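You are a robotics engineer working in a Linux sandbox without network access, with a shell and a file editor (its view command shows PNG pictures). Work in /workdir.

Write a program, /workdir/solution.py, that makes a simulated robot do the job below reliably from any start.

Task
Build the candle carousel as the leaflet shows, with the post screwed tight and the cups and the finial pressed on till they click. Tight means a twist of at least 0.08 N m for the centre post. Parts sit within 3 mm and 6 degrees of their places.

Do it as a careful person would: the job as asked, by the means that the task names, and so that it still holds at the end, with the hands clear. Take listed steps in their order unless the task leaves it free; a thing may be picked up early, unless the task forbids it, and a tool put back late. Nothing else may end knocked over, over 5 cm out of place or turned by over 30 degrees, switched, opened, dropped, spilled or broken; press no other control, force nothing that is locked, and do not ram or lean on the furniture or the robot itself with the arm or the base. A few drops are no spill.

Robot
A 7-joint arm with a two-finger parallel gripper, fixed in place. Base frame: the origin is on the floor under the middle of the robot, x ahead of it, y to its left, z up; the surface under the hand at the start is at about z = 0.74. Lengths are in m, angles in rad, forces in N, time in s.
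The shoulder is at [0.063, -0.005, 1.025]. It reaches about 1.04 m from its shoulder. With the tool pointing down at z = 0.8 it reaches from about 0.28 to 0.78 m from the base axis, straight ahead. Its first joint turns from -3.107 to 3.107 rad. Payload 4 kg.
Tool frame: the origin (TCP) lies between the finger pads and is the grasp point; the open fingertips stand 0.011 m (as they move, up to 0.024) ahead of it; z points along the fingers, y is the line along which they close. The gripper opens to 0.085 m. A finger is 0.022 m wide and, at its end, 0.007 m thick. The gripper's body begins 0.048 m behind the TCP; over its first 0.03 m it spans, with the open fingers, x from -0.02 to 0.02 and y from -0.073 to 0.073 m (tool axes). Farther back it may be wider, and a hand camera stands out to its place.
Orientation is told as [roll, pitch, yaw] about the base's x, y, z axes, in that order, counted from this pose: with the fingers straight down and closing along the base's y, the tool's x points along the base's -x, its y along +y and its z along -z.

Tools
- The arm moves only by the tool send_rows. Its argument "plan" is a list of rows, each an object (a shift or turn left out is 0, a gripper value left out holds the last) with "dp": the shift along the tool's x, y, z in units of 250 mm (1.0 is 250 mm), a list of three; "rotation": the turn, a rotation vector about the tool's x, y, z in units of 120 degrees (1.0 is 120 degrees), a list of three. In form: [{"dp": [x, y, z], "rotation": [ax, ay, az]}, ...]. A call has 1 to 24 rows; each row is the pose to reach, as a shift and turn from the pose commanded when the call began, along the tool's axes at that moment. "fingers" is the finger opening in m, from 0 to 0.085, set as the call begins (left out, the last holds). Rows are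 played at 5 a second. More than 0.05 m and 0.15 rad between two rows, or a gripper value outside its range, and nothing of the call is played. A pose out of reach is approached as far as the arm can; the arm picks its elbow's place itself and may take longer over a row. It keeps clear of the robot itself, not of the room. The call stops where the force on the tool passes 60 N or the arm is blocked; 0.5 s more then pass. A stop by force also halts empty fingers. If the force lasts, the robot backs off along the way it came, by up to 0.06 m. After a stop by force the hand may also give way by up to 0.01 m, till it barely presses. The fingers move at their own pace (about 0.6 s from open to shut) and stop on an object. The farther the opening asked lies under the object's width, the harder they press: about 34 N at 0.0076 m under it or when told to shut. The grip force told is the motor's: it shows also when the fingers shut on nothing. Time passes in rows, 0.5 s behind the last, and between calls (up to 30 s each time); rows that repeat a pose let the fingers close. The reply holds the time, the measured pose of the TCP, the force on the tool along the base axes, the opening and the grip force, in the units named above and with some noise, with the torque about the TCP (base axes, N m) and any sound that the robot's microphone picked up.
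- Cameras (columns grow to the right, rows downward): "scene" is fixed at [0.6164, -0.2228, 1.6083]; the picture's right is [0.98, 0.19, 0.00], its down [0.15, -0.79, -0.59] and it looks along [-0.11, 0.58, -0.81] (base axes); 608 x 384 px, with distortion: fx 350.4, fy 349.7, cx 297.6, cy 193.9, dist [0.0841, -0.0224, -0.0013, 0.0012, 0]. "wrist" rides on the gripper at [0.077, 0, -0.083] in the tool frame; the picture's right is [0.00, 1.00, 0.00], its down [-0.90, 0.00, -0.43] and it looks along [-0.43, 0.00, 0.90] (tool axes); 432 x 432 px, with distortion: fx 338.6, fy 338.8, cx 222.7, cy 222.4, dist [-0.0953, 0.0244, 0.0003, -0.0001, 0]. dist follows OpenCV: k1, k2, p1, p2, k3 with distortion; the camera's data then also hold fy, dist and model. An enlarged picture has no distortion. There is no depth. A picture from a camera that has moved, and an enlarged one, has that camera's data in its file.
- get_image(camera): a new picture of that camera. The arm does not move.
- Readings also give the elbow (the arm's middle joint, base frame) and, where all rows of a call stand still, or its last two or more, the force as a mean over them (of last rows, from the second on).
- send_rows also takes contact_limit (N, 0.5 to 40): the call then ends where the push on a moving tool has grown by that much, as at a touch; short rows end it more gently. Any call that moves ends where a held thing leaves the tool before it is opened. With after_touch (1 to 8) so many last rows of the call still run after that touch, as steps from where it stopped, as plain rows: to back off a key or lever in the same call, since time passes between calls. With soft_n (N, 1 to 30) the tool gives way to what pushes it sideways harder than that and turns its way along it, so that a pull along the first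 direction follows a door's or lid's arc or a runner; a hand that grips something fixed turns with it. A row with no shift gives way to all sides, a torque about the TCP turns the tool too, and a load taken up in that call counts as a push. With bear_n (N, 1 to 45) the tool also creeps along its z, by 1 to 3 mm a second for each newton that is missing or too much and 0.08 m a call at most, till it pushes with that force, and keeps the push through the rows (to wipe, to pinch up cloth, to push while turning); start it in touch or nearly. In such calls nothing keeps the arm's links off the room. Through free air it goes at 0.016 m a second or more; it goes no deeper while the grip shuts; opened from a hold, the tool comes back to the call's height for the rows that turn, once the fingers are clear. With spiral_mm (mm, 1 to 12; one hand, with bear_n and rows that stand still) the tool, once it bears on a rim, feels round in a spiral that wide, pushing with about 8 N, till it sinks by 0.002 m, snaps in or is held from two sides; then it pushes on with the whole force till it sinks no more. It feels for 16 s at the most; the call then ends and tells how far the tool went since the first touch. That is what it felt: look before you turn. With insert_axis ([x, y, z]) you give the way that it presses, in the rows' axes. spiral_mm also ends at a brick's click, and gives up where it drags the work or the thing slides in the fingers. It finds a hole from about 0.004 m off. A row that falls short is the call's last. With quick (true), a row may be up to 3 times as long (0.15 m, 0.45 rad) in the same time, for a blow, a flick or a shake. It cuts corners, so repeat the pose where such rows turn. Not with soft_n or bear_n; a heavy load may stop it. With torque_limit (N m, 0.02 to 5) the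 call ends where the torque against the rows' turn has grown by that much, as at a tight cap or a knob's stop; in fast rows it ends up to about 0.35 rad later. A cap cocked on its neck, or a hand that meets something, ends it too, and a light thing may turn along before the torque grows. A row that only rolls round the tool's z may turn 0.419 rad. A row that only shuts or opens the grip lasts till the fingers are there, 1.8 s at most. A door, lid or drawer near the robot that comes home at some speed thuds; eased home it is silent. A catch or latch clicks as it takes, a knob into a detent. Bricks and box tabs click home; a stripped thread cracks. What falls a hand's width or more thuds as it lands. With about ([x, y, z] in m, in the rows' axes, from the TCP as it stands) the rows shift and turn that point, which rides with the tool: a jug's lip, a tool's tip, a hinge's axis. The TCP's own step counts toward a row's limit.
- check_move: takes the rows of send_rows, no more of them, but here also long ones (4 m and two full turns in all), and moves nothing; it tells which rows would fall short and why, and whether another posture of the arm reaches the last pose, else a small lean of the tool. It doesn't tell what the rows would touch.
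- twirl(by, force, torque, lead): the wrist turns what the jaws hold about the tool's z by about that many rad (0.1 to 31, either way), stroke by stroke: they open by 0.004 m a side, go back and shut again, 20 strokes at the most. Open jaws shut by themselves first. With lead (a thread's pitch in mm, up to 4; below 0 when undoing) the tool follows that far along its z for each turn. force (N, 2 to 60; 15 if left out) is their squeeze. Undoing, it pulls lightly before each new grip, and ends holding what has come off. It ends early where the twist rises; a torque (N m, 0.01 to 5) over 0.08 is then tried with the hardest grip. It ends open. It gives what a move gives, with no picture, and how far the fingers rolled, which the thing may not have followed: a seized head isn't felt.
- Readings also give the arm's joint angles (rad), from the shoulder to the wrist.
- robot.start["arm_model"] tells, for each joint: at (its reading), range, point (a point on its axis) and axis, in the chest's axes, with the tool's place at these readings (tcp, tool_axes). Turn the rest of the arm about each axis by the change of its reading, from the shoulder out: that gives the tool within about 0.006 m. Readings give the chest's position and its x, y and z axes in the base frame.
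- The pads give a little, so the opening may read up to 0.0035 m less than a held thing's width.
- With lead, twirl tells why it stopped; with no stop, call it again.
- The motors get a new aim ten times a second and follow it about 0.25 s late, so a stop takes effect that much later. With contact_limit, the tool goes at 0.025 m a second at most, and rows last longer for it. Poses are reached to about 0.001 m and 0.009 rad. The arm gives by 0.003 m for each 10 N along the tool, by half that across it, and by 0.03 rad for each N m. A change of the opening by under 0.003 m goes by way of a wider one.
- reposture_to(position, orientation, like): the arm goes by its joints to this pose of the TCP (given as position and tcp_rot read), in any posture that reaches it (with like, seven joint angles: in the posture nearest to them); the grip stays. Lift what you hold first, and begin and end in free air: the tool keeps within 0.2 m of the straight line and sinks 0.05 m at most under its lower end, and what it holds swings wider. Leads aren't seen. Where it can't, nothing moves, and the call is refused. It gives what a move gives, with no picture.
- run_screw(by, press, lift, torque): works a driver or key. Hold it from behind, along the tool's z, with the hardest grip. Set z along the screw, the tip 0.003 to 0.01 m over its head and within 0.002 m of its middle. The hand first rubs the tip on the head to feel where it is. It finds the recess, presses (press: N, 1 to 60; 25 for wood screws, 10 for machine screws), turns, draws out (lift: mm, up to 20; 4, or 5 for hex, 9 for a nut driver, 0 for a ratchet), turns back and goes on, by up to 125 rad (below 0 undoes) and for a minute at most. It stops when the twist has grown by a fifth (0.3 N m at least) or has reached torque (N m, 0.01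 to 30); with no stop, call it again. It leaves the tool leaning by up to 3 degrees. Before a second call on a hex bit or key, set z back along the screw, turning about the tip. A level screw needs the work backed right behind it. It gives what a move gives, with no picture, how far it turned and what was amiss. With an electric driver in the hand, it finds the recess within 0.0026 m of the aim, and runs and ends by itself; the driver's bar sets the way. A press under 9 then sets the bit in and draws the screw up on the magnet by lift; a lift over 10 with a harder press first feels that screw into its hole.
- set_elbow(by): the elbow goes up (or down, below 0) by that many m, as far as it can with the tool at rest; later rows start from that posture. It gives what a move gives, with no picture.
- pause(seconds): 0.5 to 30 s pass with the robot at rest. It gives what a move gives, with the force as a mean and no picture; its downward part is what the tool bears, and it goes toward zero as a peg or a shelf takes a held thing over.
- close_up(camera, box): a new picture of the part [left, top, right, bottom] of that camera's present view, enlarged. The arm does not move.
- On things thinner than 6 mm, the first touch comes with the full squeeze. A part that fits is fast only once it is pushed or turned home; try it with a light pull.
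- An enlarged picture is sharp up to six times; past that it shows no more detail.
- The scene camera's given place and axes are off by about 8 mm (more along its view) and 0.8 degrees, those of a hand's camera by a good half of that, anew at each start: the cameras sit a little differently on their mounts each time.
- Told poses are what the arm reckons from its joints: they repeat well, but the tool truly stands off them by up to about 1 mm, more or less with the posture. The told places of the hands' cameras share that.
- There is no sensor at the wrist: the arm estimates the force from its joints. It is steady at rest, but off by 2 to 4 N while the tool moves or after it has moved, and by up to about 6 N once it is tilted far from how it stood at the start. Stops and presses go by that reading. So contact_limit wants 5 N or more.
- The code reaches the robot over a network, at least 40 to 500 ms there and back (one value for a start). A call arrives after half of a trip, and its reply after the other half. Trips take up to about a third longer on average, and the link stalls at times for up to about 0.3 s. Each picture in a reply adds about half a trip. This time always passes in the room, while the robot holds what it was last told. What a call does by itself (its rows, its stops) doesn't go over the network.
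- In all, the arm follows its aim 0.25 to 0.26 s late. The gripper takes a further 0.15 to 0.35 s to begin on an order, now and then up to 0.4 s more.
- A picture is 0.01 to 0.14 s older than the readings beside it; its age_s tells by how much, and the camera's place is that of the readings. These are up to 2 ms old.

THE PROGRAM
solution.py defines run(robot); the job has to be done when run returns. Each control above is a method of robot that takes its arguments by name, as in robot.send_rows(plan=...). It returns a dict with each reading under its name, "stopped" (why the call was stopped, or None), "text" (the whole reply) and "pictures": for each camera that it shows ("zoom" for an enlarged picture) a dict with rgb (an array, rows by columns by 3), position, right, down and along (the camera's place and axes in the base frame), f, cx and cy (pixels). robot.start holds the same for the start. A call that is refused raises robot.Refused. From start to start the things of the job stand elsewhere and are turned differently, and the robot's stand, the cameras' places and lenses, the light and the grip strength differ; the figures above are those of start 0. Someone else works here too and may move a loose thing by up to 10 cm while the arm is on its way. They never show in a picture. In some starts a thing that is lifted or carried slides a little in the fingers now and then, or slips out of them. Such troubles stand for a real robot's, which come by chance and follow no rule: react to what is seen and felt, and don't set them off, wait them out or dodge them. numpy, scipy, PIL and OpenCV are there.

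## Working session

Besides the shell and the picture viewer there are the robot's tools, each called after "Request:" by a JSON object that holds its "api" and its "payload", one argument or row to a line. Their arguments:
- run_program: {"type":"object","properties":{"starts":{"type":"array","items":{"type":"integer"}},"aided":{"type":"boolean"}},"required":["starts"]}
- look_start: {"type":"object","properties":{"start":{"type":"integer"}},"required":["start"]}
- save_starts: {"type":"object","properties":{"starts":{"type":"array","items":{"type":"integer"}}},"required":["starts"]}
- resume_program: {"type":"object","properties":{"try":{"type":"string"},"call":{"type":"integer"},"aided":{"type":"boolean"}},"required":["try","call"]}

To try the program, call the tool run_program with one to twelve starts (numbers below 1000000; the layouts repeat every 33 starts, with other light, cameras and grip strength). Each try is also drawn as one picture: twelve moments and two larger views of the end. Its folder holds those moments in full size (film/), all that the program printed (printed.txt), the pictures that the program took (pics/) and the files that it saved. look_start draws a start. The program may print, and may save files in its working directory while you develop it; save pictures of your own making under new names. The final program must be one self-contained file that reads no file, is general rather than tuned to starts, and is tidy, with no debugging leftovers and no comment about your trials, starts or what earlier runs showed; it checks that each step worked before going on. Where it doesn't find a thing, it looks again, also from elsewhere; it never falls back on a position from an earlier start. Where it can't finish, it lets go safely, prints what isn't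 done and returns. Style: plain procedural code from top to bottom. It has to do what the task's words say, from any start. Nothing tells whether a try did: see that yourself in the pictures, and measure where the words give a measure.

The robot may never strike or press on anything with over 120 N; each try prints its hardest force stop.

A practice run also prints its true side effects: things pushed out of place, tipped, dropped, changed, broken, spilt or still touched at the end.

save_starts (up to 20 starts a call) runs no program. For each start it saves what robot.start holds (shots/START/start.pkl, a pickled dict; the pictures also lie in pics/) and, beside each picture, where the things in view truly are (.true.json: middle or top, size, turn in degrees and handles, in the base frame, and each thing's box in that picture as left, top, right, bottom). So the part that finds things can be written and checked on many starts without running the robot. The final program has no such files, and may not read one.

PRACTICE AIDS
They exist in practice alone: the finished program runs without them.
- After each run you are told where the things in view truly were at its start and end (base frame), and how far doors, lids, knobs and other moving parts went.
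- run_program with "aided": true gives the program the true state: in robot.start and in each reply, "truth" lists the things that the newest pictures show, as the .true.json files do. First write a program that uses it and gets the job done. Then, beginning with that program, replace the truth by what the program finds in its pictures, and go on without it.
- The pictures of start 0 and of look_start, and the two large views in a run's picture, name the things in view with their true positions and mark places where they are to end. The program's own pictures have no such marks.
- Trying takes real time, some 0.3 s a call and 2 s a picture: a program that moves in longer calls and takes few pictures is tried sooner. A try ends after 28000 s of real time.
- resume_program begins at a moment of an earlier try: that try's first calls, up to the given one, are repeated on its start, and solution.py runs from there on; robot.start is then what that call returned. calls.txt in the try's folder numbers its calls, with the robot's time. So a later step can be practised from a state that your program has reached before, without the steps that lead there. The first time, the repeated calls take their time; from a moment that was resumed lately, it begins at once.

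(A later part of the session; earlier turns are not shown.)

```bash
cd /workdir; cat dev/src/1_head.py dev/src/3_motion.py
```

```text
"""Build the candle carousel: post, three cups, three tealights, fan, finial, three drops.

The hand camera surveys the table and is calibrated on the carousel's foot. Each part is found by
its colour, measured by fitting its outline, measured again in the hand, put in its place under a
force limit, and looked at once more when the fingers are clear.
"""
import cv2
import numpy as np
from scipy.ndimage import gaussian_filter1d
from scipy.optimize import least_squares
from scipy.spatial.transform import Rotation

TABLE = 0.74
UP = np.array([0.0, 0.0, 1.0])
THIRD = 2 * np.pi / 3

SHOULDER = np.array([0.06, 0.0, 1.025])
UPPER_ARM, FOREARM, HAND_LENGTH = 0.4208, 0.3143, 0.3095
REACH = 0.72
MAST_HEAD = np.array([-0.055, 0.154, 1.43])
WIDE_OPEN = 0.085
WRIST_DRUMS = np.array([[(0, -0.2), (0.038, -0.104)], [(0, -0.36), (0.047, -0.15)]])
FINGERS_DOWN = np.diag([-1.0, 1.0, -1.0])
LENS = np.array([0.077, 0.0, -0.083])
LENS_AXES = Rotation.from_euler('zy', (np.pi / 2, -0.445)).as_matrix()

# Turned shapes as (radius, height) in mm, from the bottom round to the top.
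PROFILES = {
    'foot': [(86, 0), (86, 13), (84, 15), (0, 15)],
    'stud': [(3, 15), (3, 25.2), (2, 28), (0, 28)],
    'peg': [(3.95, 15), (3.95, 23), (3, 24), (0, 24)],
    'post': [(0, 0), (12.6, 0), (12.6, 26), (6, 32), (6, 114), (2, 118), (2, 138), (1.2, 140), (0, 140)],
    'cup': [(0, 0), (13, 0), (13, 13.5), (22.47, 13.5), (22.47, 24), (20.27, 24)],
    'tealight': [(0, 0), (18, 0), (19, 1), (19, 18), (0, 18)],
    'wax': [(18.37, 17.8), (0, 17.8)],
    'tin': [(0, 0), (18, 0)],
    'fan': [(8, 9), (8, 36), (3, 36), (3, 43), (2, 44), (0, 44)],
    'ring': [(4.4, 6), (8, 6), (8, 10), (4.4, 10), (4.4, 6)],
    'finial': [(0, 0), (9, 0), (10, 10), (9.6, 16.8), (6.4, 26.2), (0.8, 36), (0, 36)],
    'drop': [(0, 0), (0.7, 0), (3, 9), (3.5, 16), (3.5, 44), (7.17, 48), (7.17, 59), (4, 63), (0, 63)],
    'head': [(3.5, 28), (3.5, 44), (7.17, 48), (7.17, 59), (4, 63), (0, 63)],
}
BLADE = np.array([(10, 2.7, 9), (62.1, 19.4, 15.9), (68.1, -0.2, 8), (62, -19.8, 0.2), (10, -2.8, 7)]) / 1000
PEG_CIRCLE, RING_CIRCLE = 0.056, 0.086

# count: pieces in the kit; stock: a part's height over the table as it is supplied;
# width: across the grip; gape: finger opening round it; tips: height of the fingertips on it;
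# seat: its height when built in; travel: its way from first touch down to the seat;
# lying: its slant when it has fallen over; holds: where it may be taken then, as (height, width).
PARTS = {
    'foot': dict(count=1, colour='white', radius=0.086, height=0.028, stock=0.0),
    'fan': dict(count=1, colour='brass', radius=0.094, height=0.044, stock=0.0205, width=0.016, gape=0.034,
                tips=0.016, seat=0.1355, travel=0.0205, lying=0.3, holds=[(0.028, 0.016)]),
    'post': dict(count=1, colour='brass', radius=0.013, height=0.140, stock=0.012, width=0.012, gape=0.034,
                 tips=0.081, seat=0.016, travel=0.012, lying=1.64, holds=[(0.055, 0.012), (0.09, 0.012)]),
    'cup': dict(count=3, colour='brass', radius=0.0225, height=0.024, stock=0.0, width=0.045, gape=0.060,
                tips=0.009, seat=0.016, travel=0.008, lying=1.4, holds=[(0.018, 0.045)]),
    'tealight': dict(count=3, colour='red', radius=0.019, height=0.018, stock=0.0, width=0.038, gape=0.053,
                     tips=0.009, seat=0.032, travel=0.008, lying=1.57, holds=[(0.012, 0.038)]),
    'drop': dict(count=3, colour='teal', radius=0.007, height=0.063, stock=0.006, width=0.0144, gape=0.030,
                 tips=0.0505, seat=0.098, travel=0.0475, lying=1.465, holds=[(0.054, 0.0144), (0.028, 0.007)]),
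    'finial': dict(count=1, colour='orange', radius=0.010, height=0.036, stock=0.0, width=0.0196, gape=0.036,
                   tips=0.004, seat=0.1715, travel=0.008, lying=1.63, holds=[(0.0125, 0.0196)]),
}
ORDER = ('post', 'cup', 'tealight', 'fan', 'finial', 'drop')
TRIES_PER_STEP = 7

# All that is known at the moment: readings, the commanded pose, the camera's error, the things.
world = {}


# ---------------------------------------------------------------- geometry

def turn(vector):
    return Rotation.from_rotvec(vector).as_matrix()


def turn_vector(matrix):
    return Rotation.from_matrix(matrix).as_rotvec()


def unit(vector):
    return vector / (np.linalg.norm(vector, axis=-1, keepdims=True) + 1e-15)


def wrap(angle, period=2 * np.pi):
    return (angle + period / 2) % period - period / 2


def level(angle):
    return np.array([np.cos(angle), np.sin(angle), 0.0])


def bearing(p):
    return np.arctan2(p[1] - SHOULDER[1], p[0] - SHOULDER[0])


def apart(p, q):
    return np.hypot(p[0] - q[0], p[1] - q[1])


def yaw_of(R):
    return np.arctan2(R[1, 0] - R[0, 1], R[0, 0] + R[1, 1])


def slant_of(R):
    return np.arccos(np.clip(R[2, 2], -1, 1))


def angle_between(a, b):
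    """The angle between two lines, given by their directions."""
    return np.arccos(min(abs(a @ b), 1))


def shortest_turn(a, b):
    """The least rotation that takes direction a to direction b."""
    axis = np.cross(a, b)
    return turn(unit(axis) * np.arctan2(np.linalg.norm(axis), a @ b))


def hand_axes(heading, tilt):
    """Tool axes with the camera's side toward heading, and the fingers tilted toward that side."""
    return turn(UP * (heading + np.pi)) @ FINGERS_DOWN @ turn([0, tilt, 0])


def heading_of(R):
    return np.arctan2(R[1, 1], R[0, 1]) + np.pi / 2


def new_thing(kind, p, R=np.eye(3)):
    """A thing is 'sure' as long as there is no doubt about what it stands on and which way up."""
    return dict(kind=kind, p=np.array(p, float), R=np.array(R), sure=True)


def point_on(thing, height):
    return thing['p'] + thing['R'][:, 2] * height


def middle_of(thing):
    return point_on(thing, PARTS[thing['kind']]['height'] / 2)


def nudged(thing, by=np.zeros(3), twist=np.zeros(3), pivot=0.0):
    """The thing, shifted, and turned about the point of its axis at the pivot's height."""
    R = turn(twist) @ thing['R']
    return dict(thing, p=point_on(thing, pivot) + by - R[:, 2] * pivot, R=R)


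def size_of(kind):
    """Radius of a ball round the part's middle that holds it."""
    return np.hypot(PARTS[kind]['radius'], PARTS[kind]['height'] / 2)


def solids(shape):
    """The turned solids of a shape, as (profile, offset)."""
    names = [(shape, np.zeros(3))]
    if shape == 'foot':
        names += [('stud', np.zeros(3))] + [('peg', PEG_CIRCLE * level(k * THIRD)) for k in range(3)]
    if shape == 'fan':
        names += [('ring', RING_CIRCLE * level(k * THIRD)) for k in range(3)]
    return [(np.array(PROFILES[name]) / 1000, offset) for name, offset in names]


def plates(shape):
    return [BLADE @ turn(UP * (k + 0.5) * THIRD / 2).T for k in range(6)] if shape == 'fan' else []


def circle(radius, height, count):
    angles = np.arange(count) * 2 * np.pi / count
    return np.c_[radius * np.cos(angles), radius * np.sin(angles), np.full(count, height)]


def line(a, b, step):
    count = max(1, int(np.linalg.norm(b - a) / step))
    return a + (b - a) * (np.arange(count)[:, None] + 0.5) / count


def skin(kind):
    """Points on a part's surface, in its own frame."""
    if kind not in world['skins']:
        points = [line(a, b, 0.01) for plate in plates(kind) for a, b in zip(plate, plate[1:])] + plates(kind)
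        for profile, offset in solids(kind):
            for a, b in zip(profile, profile[1:]):
                for radius, height in np.linspace(a, b, 1 + int(np.linalg.norm(b - a) / 0.012), endpoint=False):
                    points.append(circle(radius, height, 4 + int(radius * 500)) + offset)
        world['skins'][kind] = np.vstack(points)
    return world['skins'][kind]


def surface(thing):
    return skin(thing['kind']) @ thing['R'].T + thing['p']


def floor_of(thing):
    return surface(thing)[:, 2].min()


def fallen(thing):
    return slant_of(thing['R']) > 0.6


def fingertip(opening):
    """How far the fingertips stand ahead of the TCP."""
    return 0.011 + 0.93 * (np.sqrt(0.05715 ** 2 - (opening / 2 - 0.005) ** 2) - 0.043)


def hand_boxes(opening):
    """The half of the hand on the tool's +y side, as boxes (low corner, high corner)."""
    half, tip = opening / 2, fingertip(opening)
    return np.array([
        [(-0.011, half, tip - 0.038), (0.011, half + 0.0075, tip)],
        [(-0.008, half, tip - 0.038), (0.008, half + 0.014, tip - 0.006)],
        [(-0.014, half, tip - 0.056), (0.014, half + 0.033, tip - 0.038)],
        [(-0.019, half / 2, -0.085), (0.019, 0.063 + half / 4, tip - 0.056)],
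        [(-0.014, -0.042, -0.105), (0.014, 0.042, -0.048)],
        [(-0.054, -0.017, -0.122), (-0.030, 0.017, -0.084)],
        [(0.066, -0.014, -0.118), (0.100, 0.014, -0.082)],
        [(0.030, -0.006, -0.128), (0.070, 0.006, -0.104)],
        [(0.030, -0.047, -0.166), (0.079, 0.047, -0.140)]])


def hand_corners(R, opening):
    """The corners of the hand's boxes about the TCP, indexed by box, side and corner."""
    return np.array([[[(x, side * y, z) for x in box[:, 0] for y in box[:, 1] for z in box[:, 2]]
                      for side in (1, -1)] for box in hand_boxes(opening)]) @ R.T
# ---------------------------------------------------------------- moving

class Mishap(Exception):
    """A step went wrong and has to be tried anew."""


class BadGrip(Mishap):
    """The held part has to be put back and taken anew."""


def note(reading):
    """Takes in a reply. The commanded pose is not told, so it is tracked from the measured one."""
    p = reading['position'] - world['reading error']
    R = Rotation.from_euler('xyz', reading['tcp_rot']).as_matrix() @ FINGERS_DOWN
    aim, axes = world.get('aim', (p, R))
    drift, twist = p - aim, turn_vector(R @ axes.T)
    drift *= np.where(np.abs(drift) > 0.0012, 1, 0.25)
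    twist *= 1 if np.linalg.norm(twist) > 0.014 else 0.25
    world.update(reading=reading, p=p, R=R, aim=(aim + drift, turn(twist) @ axes))
    if any(sound in str(reading.get('heard')) for sound in ('snap', 'click')):
        world['fast'] = True
    dev_reading(reading)  #D
    return reading


def play(poses, **options):
    """Sends poses as rows, with more between them where need be; notices when a held part is gone."""
    poses = [row for a, b in zip([world['aim']] + poses, poses) for row in straight(a, b, 0.049)]
    for first in range(0, len(poses), 24):
        rows = poses[first:first + 24]
        start, axes = world['aim']
        plan = [{'dp': ((p - start) @ axes / 0.25).tolist(), 'rotation': (turn_vector(axes.T @ R) / THIRD).tolist()}
                for p, R in rows]
        reading = world['robot'].send_rows(plan=plan, **options)
        world['aim'] = rows[-1]
        note(reading)
        if world['held'] and (reading['width'] < world['held']['width'] - 0.005 or 'left the tool' in reading['text']):
            lose_part()
        if reading['stopped'] or not reached(*rows[-1], 0.004, 0.02):
            break
    return reading


def reached(p, R, distance, angle):
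    return np.linalg.norm(world['p'] - p) < distance and np.linalg.norm(turn_vector(R.T @ world['R'])) < angle


def lose_part():
    kind = world['held']['kind']
    world['held'] = None
    raise Mishap(f'the {kind} slipped out of the fingers')


def straight(start, end, step):
    """The poses after the first on the straight way from one pose to another."""
    way, twist = end[0] - start[0], turn_vector(end[1] @ start[1].T)
    count = int(max(np.linalg.norm(way) / step, np.linalg.norm(twist) / 0.14)) + 1
    return [(start[0] + way * s, turn(twist * s) @ start[1]) for s in np.arange(1, count + 1) / count]


def move(p, R, step=0.03, **options):
    return play(straight(world['aim'], (p, R), step) + [(p, R)], **options)


def shift(by, step=0.02, **options):
    p, R = world['aim']
    return move(p + by, R, max(step, np.linalg.norm(by) / 22), **options)


def lift(height, step=0.015, **options):
    p, R = world['aim']
    rows = thinned([leaned(at, R, at) for at in np.linspace(p, p + height * UP, 60)], step)
    return play(rows + rows[-1:], **options)


def set_fingers(opening):
    return play([world['aim']], fingers=opening)['width']


def centre_over(target, point=np.zeros(3)):
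    """Brings a point that rides with the tool over a target, as well as the arm's steps allow."""
    for _ in range(3):
        error = (target - world['p'] - world['R'] @ point) * (1, 1, 0)
        if np.abs(error).max() < 0.00062:
            break
        shift(0.75 * error)
    dev_log('  centred', (target - world['p'] - world['R'] @ point)[:2] * 1e3)  #D


def lined_up(p, R):
    """Whether a pose lies about straight over or under the tool, and is turned like it."""
    return reached(np.r_[p[:2], world['p'][2]], R, 0.02, 0.1)


def wrist_of(p, R):
    return p - HAND_LENGTH * R[:, 2]


def forearm_to(wrist):
    """The forearm's direction with the elbow up."""
    span = np.linalg.norm(wrist - SHOULDER)
    bend = np.arccos(np.clip((span ** 2 + FOREARM ** 2 - UPPER_ARM ** 2) / (2 * span * FOREARM), -1, 1))
    return turn(bend * level(bearing(wrist) + np.pi / 2)) @ unit(wrist - SHOULDER)


def near_mast(wrist):
    """Whether the forearm comes too near the housing on top of the robot's mast."""
    offsets = wrist - np.linspace(0, FOREARM, 12)[:, None] * forearm_to(wrist) - MAST_HEAD
    return np.linalg.norm(np.minimum(offsets, (np.inf, np.inf, 0)), axis=1).min() < 0.153


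def wrist_angles(p, R):
    """The forearm's twist, the wrist's bend and the hand's roll for a tool pose with the elbow up."""
    wrist = wrist_of(p, R)
    forearm = forearm_to(wrist)
    hinge = unit(np.cross(forearm, R[:, 2]))
    twist, bend = np.arccos(np.clip([hinge @ level(bearing(wrist) + np.pi / 2), forearm @ R[:, 2]], -1, 1))
    return twist, bend, np.arctan2(hinge @ R[:, 0], -hinge @ R[:, 1])


def wrist_roll(p, R, spare=0.0):
    """The last joint's angle for a tool pose; infinite if the arm cannot take the pose."""
    twist, bend, roll = wrist_angles(p, R)
    span = np.linalg.norm(wrist_of(p, R) - SHOULDER)
    possible = 0.27 + spare < span < REACH - spare and 0.25 + 3 * spare < bend < 1.9 - 3 * spare and twist < 2.2
    return roll if possible and not near_mast(wrist_of(p, R)) else np.inf


def raise_elbow():
    """Brings the elbow back up if it has wandered out to one side."""
    aside = level(bearing(wrist_of(world['p'], world['R'])) + np.pi / 2)
    if abs((world['reading']['elbow'] - SHOULDER) @ aside) > 0.1:
        dev_log('ELBOW', (world['reading']['elbow'] - SHOULDER) @ aside, np.array(world['reading']['joint angles']), world['p'] * 1e3)  #D
        note(world['robot'].set_elbow(by=0.3))
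        dev_log('ELBOW now', (world['reading']['elbow'] - SHOULDER) @ aside, np.array(world['reading']['joint angles']), world['p'] * 1e3)  #D


def right_wrist():
    """Takes the arm back to its usual posture if the wrist has flipped over."""
    angle = min(float(bearing(world['p'])), 1.1)
    for radius, height in ((0.42, 0.1), (0.5, 0.2), (0.35, 0.25), (0.55, 0.05)):
        if world['reading']['joint angles'][5] > 0:
            return
        try:
            note(world['robot'].reposture_to(position=(SHOULDER + radius * level(angle) + height * UP).tolist(),
                                             orientation=[0, 0, wrap(angle + np.pi)],
                                             like=[angle, 0.3, 0, 1.4, 0, 1.4, 0]))
        except world['robot'].Refused as refusal:
            print(f'Trying another posture: {refusal}')
        dev_log('PRINT reposture', np.array(world['reading']['joint angles']))  #D


def leaned(p, R, pivot):
    """The pose, leaned about a pivot till it is within the arm's span and the wrist's bend, and clear of the mast."""
    outward = level(bearing(p))
    for _ in range(110):
        wrist = wrist_of(p, R)
        span = np.linalg.norm(wrist - SHOULDER)
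        if span > REACH or forearm_to(wrist) @ R[:, 2] < np.cos(1.95):
            toward = -outward
        elif span < 0.265 or (wrist - SHOULDER) @ outward < 0.18:
            toward = outward
        elif near_mast(wrist):
            toward = level(0)
        else:
            break
        step = turn(0.01 * np.cross(UP, toward))
        p, R = pivot + step @ (p - pivot), step @ R
    return p, R


def carried(held, p, R):
    """A part, given in the tool's frame, as it stands in the room."""
    return dict(held, p=p + R @ held['p'], R=R @ held['R'])


def in_hand(thing, p, R):
    return dict(thing, p=(thing['p'] - p) @ R, R=R.T @ thing['R'])


def all_but(thing):
    return [other for other in world['built'] + world['loose'] if other is not thing]


def obstacles(without=None):
    """Points on everything that is known to stand on the table."""
    points = [surface(thing) for thing in all_but(without)] + [np.zeros((0, 3))]
    return np.vstack(points + ([leaflet_face(40, 26)] if world['leaflet'] else []))


def clutter(height):
    """Points over the table cells that show something unknown."""
    return table_grid()[world['cover'] == 2] + height * UP


def box_distance(points, boxes):
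    outside = np.maximum(np.maximum(boxes[:, None, 0] - points, points - boxes[:, None, 1]), 0)
    return np.sqrt((outside ** 2).sum(2).min(initial=1.0))


def clearance(p, R, opening, points, held=None):
    """The least distance of some points from the hand and the part in it."""
    local = (points - p) @ R
    local[:, 1] = np.abs(local[:, 1])
    local = local[(np.abs(local - (0.02, 0, -0.16)) < (0.12, 0.11, 0.22)).all(1)]
    radial = np.c_[np.hypot(local[:, 0], local[:, 1]), local[:, 2]]
    room = min(box_distance(local, hand_boxes(opening)), box_distance(radial, WRIST_DRUMS))
    if held:
        part, size = carried(held, p, R), PARTS[held['kind']]
        local = (points - part['p']) @ part['R']
        radial = np.c_[np.hypot(local[:, 0], local[:, 1]), local[:, 2]]
        room = min(room, box_distance(radial, np.array([[(0, 0), (size['radius'], size['height'])]])))
    return room


def thinned(poses, step=0.044):
    """As few of the poses, after the first, as the limits of a row allow."""
    rows = [poses[0]]
    for pose, (p, R) in zip(poses[1:], poses[2:]):
        if np.linalg.norm(p - rows[-1][0]) > step or np.trace(R @ rows[-1][1].T) < 1 + 2 * np.cos(0.135):
            rows.append(pose)
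    return rows[1:] + poses[-1:]


def arc(p, R):
    """Poses from here round the robot to a goal, turning the way that keeps the last joint in range.

    Where the wrist would flip over, the fingers are turned straight down for the middle of the way.
    """
    start, axes = world['aim']
    rolls = world['reading']['joint angles'][6], np.nan_to_num(wrist_roll(p, R), posinf=0)
    first, last = [bearing(at) + roll + wrap(heading_of(pose) - bearing(at) - roll)
                   for at, pose, roll in zip((start, p), (axes, R), rolls)]
    rest = turn_vector(axes.T @ turn(UP * (first - last)) @ R)
    ends = np.array([(apart(at, SHOULDER), bearing(at), at[2]) for at in (start, p)])
    shares = np.linspace(0, 1, 300)
    way = [(SHOULDER * (1, 1, 0) + radius * level(angle) + z * UP,
            turn(UP * (last - first) * s) @ axes @ turn(rest * s))
           for s, (radius, angle, z) in zip(shares, np.linspace(*ends, len(shares)))]
    if max(wrist_angles(*pose)[0] for pose in way[::3]) < 2.3:
        return way
    dev_log('  righted way')  #D
    return [(at, turn(min(1, 5 * s, 5 - 5 * s) * turn_vector(shortest_turn(pose[:, 2], -UP))) @ pose)
            for s, (at, pose) in zip(shares, way)]


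def travel(p, R, **options):
    """Goes to a pose by the lowest way that keeps clear of everything."""
    way = arc(p, R)
    points = np.vstack([obstacles(), clutter(0.035 if world['held'] else 0.11)])
    opening = max(world['reading']['width'], options.get('fingers', 0))
    for floor in min(way[0][0][2], p[2]) + np.arange(0, 0.4, 0.02):
        over = [(at + max(floor - at[2], 0) * UP, axes) for at, axes in way]
        rows = thinned([leaned(at, axes, at) for at, axes in over])
        if all(clearance(*pose, opening, points, world['held']) > 0.022 for pose in over[:1] + rows):
            break
    up, down = [thinned([leaned(at, a[1], at) for at in np.linspace(a[0], b[0], 60)], 0.035)
                if a[0][2] != b[0][2] else [] for a, b in ((way[0], over[0]), (over[-1], way[-1]))]
    if any(clearance(*pose, options.get('fingers', opening), obstacles()) == 0 for pose in down):
        raise Mishap('there is no room for the hand')
    reading = play(up + rows + down + [leaned(p, R, p)], **options)
    if reading['stopped'] or not reached(*leaned(p, R, p), 0.02, 0.2):
        raise Mishap('the arm did not get where it was sent')
    raise_elbow()


def viewpoint(point, heading, tilt, distance):
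    """A tool pose from which the hand camera sees a point clear of the fingers."""
    R = hand_axes(heading, tilt)
    p = point - R @ (LENS + distance * unit(LENS_AXES @ (0, -0.15, 1)))
    points = np.vstack([obstacles(), clutter(0.11)])
    while clearance(*leaned(p, R, point), WIDE_OPEN, points) < 0.025:
        p = p + 0.02 * unit(p + R @ LENS - point)
    return leaned(p, R, point)
```

```bash
cd /workdir; cat dev/src/4_survey.py dev/src/6_main.py
```

```text
# ---------------------------------------------------------------- surveying

def built(kind):
    return [thing for thing in world['built'] if thing['kind'] == kind]


def held_part(*pose):
    """The part in the hand, if any, as it stands in the room."""
    return [carried(world['held'], *(pose or (world['p'], world['R'])))] if world['held'] else []


def cover_of(grid, views):
    """For each table point: 0 if it is hidden, 1 if it is bare, 2 if something unknown covers it."""
    seen, bare = False, False
    for view in views:
        blocked = view['fingers'].copy()
        for thing in all_but(None):
            margin = (0.002 if fallen(thing) else 0.006) / pixel_size(view, thing['p'])
            blocked |= grow(silhouette(thing, view, thing['kind']), min(margin, 30) + 1)
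        if world['leaflet']:
            blocked |= paint(view, [leaflet_face(2, 2)]) > 0
        seen |= lookup(~blocked, project(view, grid))
        bare |= lookup(view['colours']['table'] & ~blocked, project(view, grid))
    return seen * np.where(bare, 1, 2)


def note_cover(views):
    cover = cover_of(table_grid(), views)
    world['cover'][cover > 0] = cover[cover > 0]


def table_bearings():
    """The range of bearings in which the scene camera shows table within reach."""
    grid = table_grid().reshape(-1, 3)
    view = make_view(world['first pictures']['scene'])
    grid = grid[lookup(view['colours']['table'], project(view, grid)) & (np.abs(apart(grid.T, SHOULDER) - 0.6) < 0.2)]
    return np.minimum(np.percentile(bearing(grid.T), (14, 86)), 1.28) if len(grid) > 500 else (-0.7, 1.28)


def missing():
    kinds = [thing['kind'] for thing in all_but(None) + held_part()]
    return [kind for kind, part in PARTS.items() for _ in range(part['count'] - kinds.count(kind))]


def go_and_look(pose, *ball):
    travel(*pose, **({} if world['held'] else {'fingers': WIDE_OPEN}))
    return look(*ball)


def views_round(point, radius, distance):
    """Pictures of a place from three sides, each taken only when it is asked for."""
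    side = np.sign(world['reading']['joint angles'][6] + 1e-6)
    for roll in (1.9, 0, -1.9):
        yield go_and_look(viewpoint(point, bearing(point) + side * roll, -0.1, distance), point, radius)


def survey():
    """Looks over the table for the loose parts, from more places as long as one is missing."""
    low, high = table_bearings()
    views = []
    for radius, height, tilt, wider, count in ((0.5, 0.41, 0.55, 0, 3), (0.4, 0.36, 0.3, 0.3, 4),
                                               (0.58, 0.36, 0.65, 0.15, 5)):
        fresh = [view for foot in built('foot') if wider for view in views_round(foot['p'], 0.2, height)]
        angles = np.linspace(low - wider, high + wider, count)
        for angle in angles[::1 if bearing(world['p']) < angles.mean() else -1]:
            p = SHOULDER * (1, 1, 0) + radius * level(angle) + (TABLE + height) * UP
            fresh.append(go_and_look((p, hand_axes(angle, tilt))))
        views += fresh
        world['leaflet'] = find_leaflet(views) or world['leaflet']
        find_more(views, 0 if wider else 1.4)
        note_cover(views)
        dev_survey(fresh, low, high)  #D
        if not missing():
            break


def examine(thing):
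    """Measures from three sides how a part lies, and what stands close round it."""
    size = size_of(thing['kind'])
    views = list(views_round(middle_of(thing), size + 0.04, 0.18 + size))
    fit = locate(thing, views)
    dev_show('examined', views, [fit] * 3, thing)  #D
    doubtful = fit['kind'] == 'tealight' and merit_of(fit) < 1.4 and floor_of(fit) > TABLE + 0.004
    if fit['match'] < 0.45 or fit['score'] < 0.4 or doubtful and not over_foot(fit):
        world['empty spots'].append(thing['p'])
        raise Mishap(f'the {thing["kind"]} is not where it was')
    thing.update(fit)
    x, y = np.mgrid[-0.08:0.08:0.003, -0.08:0.08:0.003] + middle_of(thing)[:2, None, None]
    grid = np.dstack([x, y, np.full_like(x, TABLE)])
    covered = cv2.morphologyEx((cover_of(grid, views) == 2).astype(np.uint8), cv2.MORPH_OPEN, np.ones((3, 3)))
    thing['beside'] = grid[covered > 0]
    note_cover(views)


def refit_level(guesses, view, others):
    """The best fit of a thing that can only have moved level."""
    return best_fit(guesses, [view], [0.003, 0.003, 0.0001, 0.001, 0.001, 0.02], others=others + held_part())


def find_carousel():
    """Looks whether the foot stands where it was; if not, finds it and moves what is built on it along."""
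    foot = built('foot')[0]
    old, yaw = foot['p'], yaw_of(foot['R'])
    for view in views_round(old, 0.2, 0.36):
        fit = refit_level([foot], view, all_but(foot))
        dev_show('carousel', [view], [fit], foot)  #D
        if fit['match'] > 0.6 and apart(fit['p'], old) < 0.003 and built('cup'):
            return
        for fit in find('foot', view, held_part(), standing_poses('foot')):
            new, spoke = np.r_[fit['p'][:2], old[2]], fit['R'][:, 0]
            if built('cup'):
                cups = [new_thing('cup', at) for at in new + circle(PEG_CIRCLE, PARTS['cup']['seat'], 72)]
                spoke = refit_level(cups, view, [])['p'] - new
            twist = turn(UP * wrap(np.arctan2(spoke[1], spoke[0]) - yaw, THIRD))
            for thing in world['built']:
                thing.update(p=new + twist @ (thing['p'] - old), R=twist @ thing['R'])
            dev_show('refound', [view], [foot])  #D
            return
    raise Mishap('the foot is not to be seen')


def solve_lens(views, fits):
    """Sets the camera's error so that all views agree on the foot; gives the foot and the worst misfit."""
    sights = [in_hand(fit, view['p'], view['R']) for fit, view in zip(fits, views)]
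    arm_error = np.diag([0.00025] * 3 + [0.002] * 3) ** 2
    weights = [np.linalg.inv(np.linalg.cholesky(fit['spread'] + arm_error)) for fit in fits]

    def misfits(x):
        world['lens error'] = x[:6]
        rows = [x[:6] / ([0.005] * 3 + [0.01] * 3), [(x[8] - TABLE) / 0.0005]]
        for view, sight, weight in zip(map(corrected, views), sights, weights):
            seen = carried(sight, view['p'], view['R'])
            twist = np.cross(UP, seen['R'][:, 2]) + UP * wrap(yaw_of(seen['R']) - x[9], THIRD)
            rows.append(weight @ np.r_[seen['p'] - x[6:9], twist])
        return np.concatenate(rows)

    x = least_squares(misfits, np.r_[world['lens error'], fits[-1]['p'], yaw_of(fits[-1]['R'])], x_scale=0.001).x
    return new_thing('foot', x[6:9], turn(UP * x[9])), np.abs(misfits(x)).max()


def calibrate():
    """Looks at the foot from all sides to learn how the hand camera sits on its mount."""
    if 'foot' in missing():
        raise Mishap('the foot is not to be seen')
    foot = next(thing for thing in world['loose'] if thing['kind'] == 'foot')
    side = np.sign(world['reading']['joint angles'][6] + 1e-6)
    views, fits = [], []
    for roll, tilt, distance in ((0, 0.6, 0.3), (1.1, -0.1, 0.22), (2.3, 0.1, 0.32), (-0.3, -0.15, 0.2),
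                                 (-1.2, 0.1, 0.32), (-2.3, 0, 0.21)):
        pose = viewpoint(foot['p'], bearing(foot['p']) + side * roll, tilt, distance)
        view = go_and_look(pose, middle_of(foot), 0.105)
        guess = slide_onto(foot, view, colour_evidence('foot', view, []), 70)
        if guess['score'] < 0.3 or apart(guess['p'], foot['p']) > 0.03:
            raise Mishap('the foot is not where it was')
        views.append(view)
        fits.append(dict(guess, R=turn(UP * peg_yaw(guess, view))))
    for reach in (0.008, 0.003, 0.003):
        fits = [refine(fit, [view], [0.01, 0.01, 0.01, 0.01, 0.01, 0.1], reach=reach, others=all_but(foot))
                for fit, view in zip(fits, views)]
        fit, misfit = solve_lens(views, fits)
        fits = [fit] * len(views)
        dev_log('lens', world['lens error'] * 1e3, 'misfit', misfit, dev_thing(fit))  #D
    if misfit > 8:
        world['lens error'] = np.zeros(6)
        raise Mishap('the views of the foot disagree')
    blueness = [view['colours']['blueness'][view['colours']['white'] & (silhouette(fit, view) > 0)] for view in views]
    world.update(loose=all_but(foot), built=[dict(fit, slot=0, blueness=np.median(np.concatenate(blueness)))])


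# ---------------------------------------------------------------- the job

def steps_left():
    return [(kind, slot) for kind in ORDER for slot in range(PARTS[kind]['count'])
            if slot not in [thing['slot'] for thing in built(kind)]]


def search_seats():
    """Looks whether a part has come to rest on an open seat; one that does not sit right counts as loose."""
    steps = steps_left()
    for kind, slot in [step for step in steps if step[0] == steps[0][0]]:
        seat = seat_of(kind, slot)
        fit = seen_on(seat, views_of(seat), 0.01)
        holds = kind in ('tealight', 'fan', 'drop') or world['fast'] and (kind, slot) == steps[0]
        if fit and holds and fit['p'][2] < seat['p'][2] + (0.007 if kind == 'drop' else 0.0025):
            world['built'].append(seat)
        elif fit:
            world['loose'].append(dict(fit, sure=False))


def take_stock():
    """Lifts the hand clear and finds out where everything stands."""
    if not world['held']:
        set_fingers(float(np.clip(world['reading']['width'], 0.02, WIDE_OPEN)))
    lift(max(TABLE + 0.3 - world['p'][2], 0.03), 0.03)
    right_wrist()
    raise_elbow()
    if world['built']:
        find_carousel()
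    if built('fan'):
        find_fan()
    if world['held']:
        return
    world['loose'] = []
    if world['built']:
        search_seats()
    survey()
    if not world['built']:
        calibrate()
    if not built('post'):
        draw_foot_near()


def inspect():
    """Looks the finished carousel over; the highest drop is hung anew if the fan stands askew or tipped."""
    find_fan()
    fits = []
    for thing in built('drop') + built('finial') + built('tealight'):
        fits.append(seen_on(thing, views_of(thing)))
        if not fits[-1]:
            world.update(built=[other for other in world['built'] if other is not thing], fast=True)
            raise Mishap(f'a {thing["kind"]} has left its place')
    fan = built('fan')[0]
    askew = wrap(yaw_of(fan['R']) - yaw_of(seat_of('fan', 0)['R']), THIRD)
    dev_log('FINAL', np.degrees(askew), np.degrees(slant_of(fan['R'])))  #D
    if RING_CIRCLE * np.hypot(askew, slant_of(fan['R'])) > 0.0023:
        drop, fit = min(zip(built('drop'), fits), key=lambda pair: pair[0]['p'] @ fan['R'][:, 2])
        world.update(built=[other for other in world['built'] if other is not drop], loose=[fit])
        build_in('drop', drop['slot'])
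        raise Mishap('the fan stood askew or tipped')


def withdraw():
    """Leaves the hand empty and clear of everything."""
    for _ in range(3):
        try:
            if world['held']:
                set_down()
            lift(max(TABLE + 0.33 - world['p'][2], 0.02), 0.03)
            return
        except (Mishap, world['robot'].Refused) as mishap:
            print(f'While withdrawing: {mishap}')


def run(robot):
    world.clear()
    world.update({'robot': robot, 'first pictures': robot.start['pictures'], 'skins': {}, 'lens error': np.zeros(6),
                  'leaflet': None, 'cover': np.zeros(table_grid().shape[:2], int),
                  'built': [], 'loose': [], 'empty spots': [], 'held': None, 'fast': False})
    world['reading error'] = robot.start['position'] - tool_pose(make_view(robot.start['pictures']['wrist']))[0]
    note(robot.start)
    work(robot)  #D
def work(robot):  #D
    problem, setbacks = None, []
    while setbacks.count(steps_left()) < TRIES_PER_STEP:
        try:
            if isinstance(problem, BadGrip) and world['held']:
                set_down()
            take_stock()
            for kind, slot in steps_left():
                dev_step(kind, slot)  #D
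                build_in(kind, slot)
            dev_step('end', 0)  #D
            inspect()
            problem = None
            break
        except (Mishap, robot.Refused, ValueError, LookupError, cv2.error) as mishap:
            isinstance(mishap, Mishap) or dev_log('PRINT NOT A MISHAP', __import__('traceback').format_exc())  #D
            print(f'Trying again: {mishap}')
            problem = mishap
            setbacks.append(steps_left())
            dev_save('mishap', look(), [])  #D
    withdraw()
    if problem:
        left = ', '.join(f'{kind} {slot + 1}' for kind, slot in steps_left()) or 'the last check'
        print(f'Not done: {left}; {problem}.')
    else:
        print('The carousel is built.')
```

```bash
cd /workdir; sed -n 1,340p dev/src/5_build.py
```

```text
# ---------------------------------------------------------------- picking up

def seat_of(kind, slot):
    """A part as it is to sit on what has been built so far."""
    foot = built('foot')[0]
    p, R = foot['p'], turn(UP * (yaw_of(foot['R']) + THIRD / 2))
    if kind == 'cup':
        p = p + foot['R'] @ level(slot * THIRD) * PEG_CIRCLE
    elif kind == 'tealight':
        p = built('cup')[slot]['p']
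    elif kind in ('finial', 'drop'):
        fan = built('fan')[0]
        p = fan['p'] + fan['R'] @ (0.042 * UP if kind == 'finial' else RING_CIRCLE * level(slot * THIRD) + 0.01 * UP)
    return dict(new_thing(kind, (p[0], p[1], foot['p'][2] + PARTS[kind]['seat']), R), slot=slot)


def rating(p, R, opening, points, back=0.06 * UP, spare=0.0):
    """How good a pose is to come to from a place farther back: room for the hand, and a wrist far from its stops."""
    roll = max(abs(wrist_roll(at, R, spare)) for at in (p, p + back))
    if roll > 2.6 - 8 * spare or p[2] + hand_corners(R, opening)[2:, ..., 2].min() < TABLE + 0.012:
        return -1.0
    places = [*np.linspace(p, p + back, 2 + int(np.linalg.norm(back) / 0.035))]
    places += [p + back + height * UP for height in (0.025, 0.05)]
    room = min(clearance(at, R, opening, points) for at in places)
    change = abs(wrap(heading_of(R) - heading_of(world['R'])))
    return min(room, 0.016) - 0.1 * (room < 0.0005) - 0.0005 * roll - 0.0007 * change


def best_placing(held, slot, spare=0.0):
    """The best tool pose that has a held part on its seat, as (rating, p, R)."""
    seat, part = seat_of(held['kind'], slot), PARTS[held['kind']]
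    points = obstacles()
    distance = apart(points.T, seat['p'])
    points = points[(distance > part['width'] / 2 + 0.005) & (distance < 0.45)]
    count = 3 if held['kind'] == 'fan' else 24
    poses = [turn(UP * k * 2 * np.pi / count) @ seat['R'] @ held['R'].T for k in range(count)]
    poses = [(seat['p'] - R @ held['p'], R) for R in poses]
    return max(((rating(p, R, part['gape'], points, (part['travel'] + 0.02) * UP, spare), p, R) for p, R in poses),
               key=lambda choice: choice[0])


def surroundings(thing):
    """Points on what the hand has to keep clear of at a loose part."""
    points = [obstacles(thing)]
    if floor_of(thing) < TABLE + 0.004:
        unknown = np.vstack([clutter(0), thing.get('beside', np.zeros((0, 3)))])
        points += [unknown + 0.012 * UP, unknown + 0.034 * UP]
    points = np.vstack(points)
    distance = apart(points.T, thing['p'])
    own = 0 if fallen(thing) else PARTS[thing['kind']]['width'] / 2 + 0.006
    return points[(distance > own) & (distance < 0.4) & (points[:, 2] > floor_of(thing) + 0.003)]


def new_grip(p, R, back, width, gape, merit, direct=True):
    """A way to take a part: back is the way off with it, and direct tells that it can be built in so."""
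    return dict(p=p, R=R, back=back, width=width, gape=gape, merit=merit, direct=direct)


def way_up(thing):
    """The direction from which the hand comes onto a standing part."""
    return thing['R'][:, 2] if slant_of(thing['R']) > 0.1 else UP


def grip_pose(thing, heading, tilt):
    """The tool pose that takes a standing part, its axis running across the pads from their low corner."""
    part, R = PARTS[thing['kind']], shortest_turn(UP, way_up(thing)) @ hand_axes(heading, tilt)
    aside = np.clip(-0.015 * tilt, -0.006, 0.006)
    height = part['tips'] + (0.011 - abs(aside)) * abs(np.sin(tilt))
    return point_on(thing, height) - R @ (aside, 0, fingertip(part['width'])), R


def standing_grips(thing, slot, points):
    """Grips on a standing part from which it can be built in; the hand is tilted only if it has to be."""
    part, best = PARTS[thing['kind']], -1.0
    for tilt in (0, 0.15, 0.3, 0.45, 0.6, -0.2, 0.75):
        penalty = abs(tilt) * (0.04 if thing['kind'] == 'post' else 0.012)
        if best > 0.012 - penalty:
            continue
        poses = [grip_pose(thing, heading_of(world['R']) + k * np.pi / 12, tilt) for k in range(24)]
        choices = [(rating(p, R, part['gape'], points), p, R) for p, R in poses]
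        for merit, p, R in sorted(choices, key=lambda choice: -choice[0])[:8 if thing['kind'] == 'fan' else 1]:
            merit = min(merit, best_placing(in_hand(thing, p, R), slot, 0.013)[0]) - penalty
            best = max(best, merit)
            yield new_grip(p, R, 0.04 * way_up(thing), part['width'], part['gape'], merit)


def low_place(thing, R, height, width):
    """The TCP that has a point of a lying part's axis best on the pads, and how firm that is.

    The fingertips keep off what the part lies on and, as far as they can, off its lower end.
    """
    aside, depth = np.mgrid[-0.007:0.0071:0.001, 0.002:0.012:0.0005].reshape(2, -1)
    places = point_on(thing, height) - np.c_[aside, 0 * aside, fingertip(width) - depth] @ R.T
    tips = places[:, None] + hand_corners(R, width)[0].reshape(-1, 3)
    over_floor = tips[..., 2].min(1) - max(floor_of(thing), TABLE) - 0.0012
    over_end = ((tips - thing['p']) @ thing['R'][:, 2]).min(1) - (0.048 if thing['kind'] == 'drop' else 0.001)
    firmness = np.minimum(np.minimum(depth, 0.011 - np.abs(aside)), 0.006) + 10 * np.minimum(over_floor, 0)
    best = np.argmax(firmness + (0.2 if thing['kind'] == 'drop' else 1) * np.minimum(over_end, 0))
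    return places[best], firmness[best]


def pinch_on(thing, p, R):
    """The height on a part's axis at which a tool pose has the pads."""
    return (p + 0.016 * R[:, 2] - thing['p']) @ thing['R'][:, 2]


def cant_of(held):
    """The hand's tilt at which a part in it stands upright."""
    return np.arctan2(held['R'][0, 2], -held['R'][2, 2])


def resting_tilts(held, spare=0.0):
    """The hand's tilts at which the part in it would rest on the table, as (its quarter turns from upright, tilt)."""
    kind, lying = held['kind'], PARTS[held['kind']]['lying']
    if abs(held['R'][1, 2]) > 0.5:
        return [(1, 0.0)]
    slants = [(0, 0)] * (kind != 'drop') + [(1, lying), (1, -lying)] + [(2, np.pi)] * (kind in ('cup', 'tealight'))
    tilts = [(turns, wrap(cant_of(held) + slant)) for turns, slant in slants]
    return [(turns, tilt) for turns, tilt in tilts if -0.86 + spare < tilt < 1.1 - spare]


def way_off(p, R, gape, points):
    """The best way off with a part, as (rating, way): straight up, or else sideways out from under the fan."""
    tall, ahead = points[points[:, 2] > TABLE + 0.06], 0.13 * level(heading_of(R))
    if rating(p, R, gape, tall, 0.1 * UP) > 0:
        return rating(p, R, gape, points, 0.04 * UP), 0.04 * UP
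    ways = [way for way in (-0.11 * R[:, 2], 0.03 * UP - ahead, 0.03 * UP + ahead) if rating(p, R, gape, tall, way) > 0]
    return max(((rating(p, R, gape, points, way) - 0.008, way) for way in ways), key=lambda choice: choice[0],
               default=(-1.0, UP))


def hands_across(thing, angle):
    """Tool axes within reach that close at about an angle to a part's axis, each with how far off that is."""
    axis, far = thing['R'][:, 2], middle_of(thing) + 0.03 * level(bearing(thing['p'])) + 0.06 * UP
    for heading in np.arctan2(axis[1], axis[0]) + np.arange(12) * np.pi / 6:
        for tilt in np.linspace(-0.7, 1, 11):
            if abs(angle_between(axis, level(heading + np.pi / 2)) - angle) < 0.35:
                R = leaned(far, hand_axes(heading, tilt), far)[1]
                yield R, abs(angle_between(axis, R[:, 1]) - angle)


def fallen_grips(thing, slot, points):
    """Grips on a part that has fallen: best such as get it upright, else such as turn or move it."""
    kind, part = thing['kind'], PARTS[thing['kind']]
    holds = [(np.pi / 2, height, width) for height, width in part['holds']]
    if part['height'] < 0.07 and abs(thing['R'][2, 2]) < 0.2:
        holds.append((0, part['height'] / 2, part['height']))
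    for number, (angle, height, width) in enumerate(holds):
        for R, skew in hands_across(thing, angle):
            p, firmness = low_place(thing, R, height, width)
            gape = width + 0.007 + 0.02 * skew
            merit, back = way_off(p, R, gape, points)
            if merit < -0.5:
                continue
            merit = min(merit, 0.008) + 2 * firmness - 0.003 * number - 0.15 * skew - 0.03 * abs(R[2, 1])
            held = in_hand(thing, p, R)
            direct = (number == 0 and skew < 0.05 and abs(cant_of(held)) < (1.3 if kind == 'drop' else 0.3)
                      and best_placing(held, slot, 0.013)[0] > 0)
            turns, tilt = (0, cant_of(held)) if direct else min(resting_tilts(held, 0.1), default=(4, 0))
            merit -= 0.02 * max(turns, number > 0) + 0.004 * abs(tilt) + 0.09 * (kind == 'drop' and angle == 0)
            yield new_grip(p, R, back, width, gape, merit, direct)


def best_grip(thing, slot):
    points = surroundings(thing)
    under_fan = any(apart(thing['p'], fan['p']) < 0.11 and thing['p'][2] < TABLE + 0.06 for fan in built('fan'))
    grips = (fallen_grips if fallen(thing) or under_fan else standing_grips)(thing, slot, points)
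    return max(grips, key=lambda grip: grip['merit'], default=dict(merit=-1.0))


def come_over(thing, slot, close):
    """Brings the open hand well over a part or close over it, set for the best grip, and gives that grip."""
    grip = best_grip(thing, slot)
    if grip['merit'] < -0.5:
        raise Mishap(f'the {thing["kind"]} is out of reach')
    p, R, way = grip['p'], grip['R'], unit(grip['back'])
    dev_log('  grip', grip['merit'], 'roll', wrist_roll(p, R), 'tilt', np.arcsin(R[2, 0]), grip['width'], grip['direct'], grip['back'])  #D
    over = p + way * ((surface(thing) @ way).max() - ((p + hand_corners(R, grip['gape'])[0]) @ way).min())
    if not close:
        travel(over + grip['back'] + 0.023 * way, R, fingers=grip['gape'])
        return grip
    if not lined_up(over, R) or fallen(thing):
        travel(over + grip['back'], R, fingers=grip['gape'])
    move(*leaned(over + 0.008 * way, R, over + 0.008 * way), contact_limit=12)
    return grip


def remeasure(thing, view, slack, rise=0.00005):
    """A part's fit near where it was, at the same height unless it may rise."""
    sway = 0.02 if floor_of(thing) > TABLE + 0.004 or slant_of(thing['R']) > 0.02 else 0.002
    return refine(thing, [view], [slack, slack, rise, sway, sway, 0.05], pivot=PARTS[thing['kind']]['tips'],
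                  reach=0.0015 + slack / 2, others=all_but(thing))


def still_there(thing, slot):
    """Looks from well above whether a standing part is where it was."""
    come_over(thing, slot, close=False)
    view = look()
    poses = [(thing['p'][2] - TABLE, R) for R in attitudes(thing['kind'], [0])]
    found = [fit for fit in find(thing['kind'], view, all_but(thing), poses) if apart(fit['p'], thing['p']) < 0.02]
    found += [fit for fit in [remeasure(thing, view, 0.003)] if fit['match'] > 0.8]
    dev_show('wide', [view], found[:1], thing)  #D
    if found:
        thing.update(found[0])
        note_cover([view])
    return bool(found)


def reach_round(thing, grip):
    """Measures a part from close by and brings the open fingers round it; tells whether that worked."""
    view = look(middle_of(thing), size_of(thing['kind']) + 0.008)
    fit = remeasure(thing, view, 0.003)
    free = remeasure(fit, view, 0.003, 0.01)
    dev_show('near', [view], [fit], thing)  #D
    dev_log('  free z', (free['p'][2] - fit['p'][2]) * 1e3, thing['kind'])  #D
    if fit['match'] < 0.55 or free['p'][2] - fit['p'][2] > 0.003 or free['match'] > fit['match'] + 0.25:
        return False
    pinch = pinch_on(thing, grip['p'], grip['R'])
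    p, R, way = grip['p'] + point_on(fit, pinch) - point_on(thing, pinch), grip['R'], unit(grip['back'])
    thing.update(fit)
    over = way * ((world['p'] - p) @ way - 0.004)
    move(p + over, R)
    centre_over(p + over)
    shift(way * ((p - world['aim'][0]) @ way), 0.005, contact_limit=9)
    arrived = (world['p'] - p) @ way < 0.0025
    if not arrived and 'beside' in thing:
        dev_log('PRINT bump', (world['p'] - p) @ way)  #D
        rake(thing)
    return arrived


def rake(thing):
    """Draws a part away from what it lies against, with the finger that has come down on that."""
    points, across = surroundings(thing), unit(world['R'][:, 1] * (1, 1, 0))
    points = points[points[:, 2] < TABLE + 0.06]
    way = max((across, -across), key=lambda way: apart(points.T, middle_of(thing) + 0.02 * way).min(initial=1.0))
    shift(0.003 * UP)
    shift(0.022 * way, 0.003, contact_limit=9)


def close_on(thing, width, gape):
    """Shuts the fingers on a part and measures how it sits in them; tells whether they have it."""
    if not -0.004 < set_fingers(width - 0.006 if thing['kind'] == 'tealight' else 0.0) - width < 0.002:
        set_fingers(gape)
        return False
    view = look(middle_of(thing), size_of(thing['kind']) + 0.006)
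    fit = remeasure(thing, view, 0.001)
    dev_show('gripped', [view], [fit], thing)  #D
    world['loose'] = [other for other in world['loose'] if other is not thing]
    held = in_hand(fit if fit['match'] > 0.5 else thing, world['p'], world['R'])
    world['held'] = dict(new_thing(held['kind'], held['p'], held['R']), width=width, gape=gape, home=thing)
    dev_log('  held', world['held']['p'] * 1e3, world['held']['R'][:, 2])  #D
    return True


def free_spots():
    """The roomiest places on the table at several handy distances, as (place, room round it)."""
    bare = (world['cover'] == 1).astype(np.uint8)
    spots = table_grid()[::3, ::3].reshape(-1, 3)
    room = 0.01 * cv2.distanceTransform(bare, cv2.DIST_L2, 3)[::3, ::3].ravel()
    points = obstacles()
    for radius in (0.56, 0.5, 0.62, 0.43):
        handy = np.abs(apart(spots.T, SHOULDER) - radius) < 0.03
        merits = [min(free, apart(points.T, spot).min(), 0.11) - 0.04 * apart(spot, world['p'])
                  for spot, free in zip(spots[handy], room[handy])]
        yield from ((spots[handy][k], merits[k]) for k in np.argsort(merits)[-2:])


def resting_places(held):
    """Ways to set a held part down, as (rating, p, R): upright if it can be, else laid ready for a new grip."""
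    home = held['home']
    places = [(*place, *attitude) for place in free_spots() for attitude in resting_tilts(held)]
    if slant_of(home['R']) < 0.1:
        places.append((np.r_[home['p'][:2], floor_of(home)], 0.1, 0, cant_of(held)))
    for spot, room, turns, tilt in places:
        points = surroundings(new_thing(held['kind'], spot))
        for R in (hand_axes(k * np.pi / 6, tilt) for k in range(12)):
            part = carried(held, np.zeros(3), R)
            p = spot - np.r_[middle_of(part)[:2], floor_of(part)]
            merit = rating(p, R, held['gape'], points) - 0.04 * turns + 0.2 * (room - 0.1)
            if turns == 1 and merit > -0.5:
                heading = np.arctan2(part['R'][1, 2], part['R'][0, 2])
                merit += max(-0.02, *(rating(spot + 0.012 * UP - 0.018 * axes[:, 2], axes, held['gape'], points,
                                             0.1 * UP, 0.03)
                                      for axes in (hand_axes(heading, -0.7), hand_axes(heading + np.pi, 1.0))))
            yield merit, p, R


def set_down():
    """Sets the held part down gently, and gives it as a loose thing."""
    merit, p, R = max(resting_places(world['held']), key=lambda choice: choice[0], default=(-1, None, None))
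    dev_log('PRINT set down', merit, p, R is not None and np.arcsin(R[2, 0]))  #D
    if merit < -0.5:
        R = world['held']['home']['R'] @ world['held']['R'].T
        p = world['held']['home']['p'] - R @ world['held']['p']
    travel(p + 0.04 * UP, R)
    before = floor_of(held_part()[0])
    measure_held()
    centre_over(p)
    shift((p[2] - world['aim'][0][2] + before - floor_of(held_part()[0])) * UP, 0.003, contact_limit=7)
    part = let_go()
    thing = dict(new_thing(part['kind'], part['p'], part['R']), sure=False)
    world['loose'].append(thing)
    lift(surface(thing)[:, 2].max() + 0.05 - world['p'][2])
    return thing


def take(thing, slot):
    """Grips and lifts a part, looking at it on the way; gives the grip, or None if that did not work."""
    if slant_of(thing['R']) <= 0.1 and not still_there(thing, slot):
        return None
    grip = come_over(thing, slot, close=True)
    taken = reach_round(thing, grip) and close_on(thing, grip['width'], grip['gape'])
    shift(grip['back'], 0.01 if floor_of(thing) > TABLE + 0.004 else 0.02)
    return grip if taken else None


def fetch(kind, slot):
    """Takes a part of the kind; one that has fallen over is set down handily first, if need be."""
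    things = [thing for thing in world['loose'] if thing['kind'] == kind]
    if not things:
        world['empty spots'] = []
        raise Mishap(f'no {kind} is to be seen')
    thing = max(things, key=lambda thing: best_grip(thing, slot)['merit'] if thing['sure'] else 1)
    for _ in range(8):
        if not thing['sure']:
            examine(thing)
        grip = take(thing, slot)
        if grip is None:
            thing['sure'] = False
        elif grip['direct']:
            world['empty spots'] = []
            return
        else:
            measure_held()
            thing = set_down()
    raise Mishap(f'the {kind} cannot be taken')


# ---------------------------------------------------------------- building in
```

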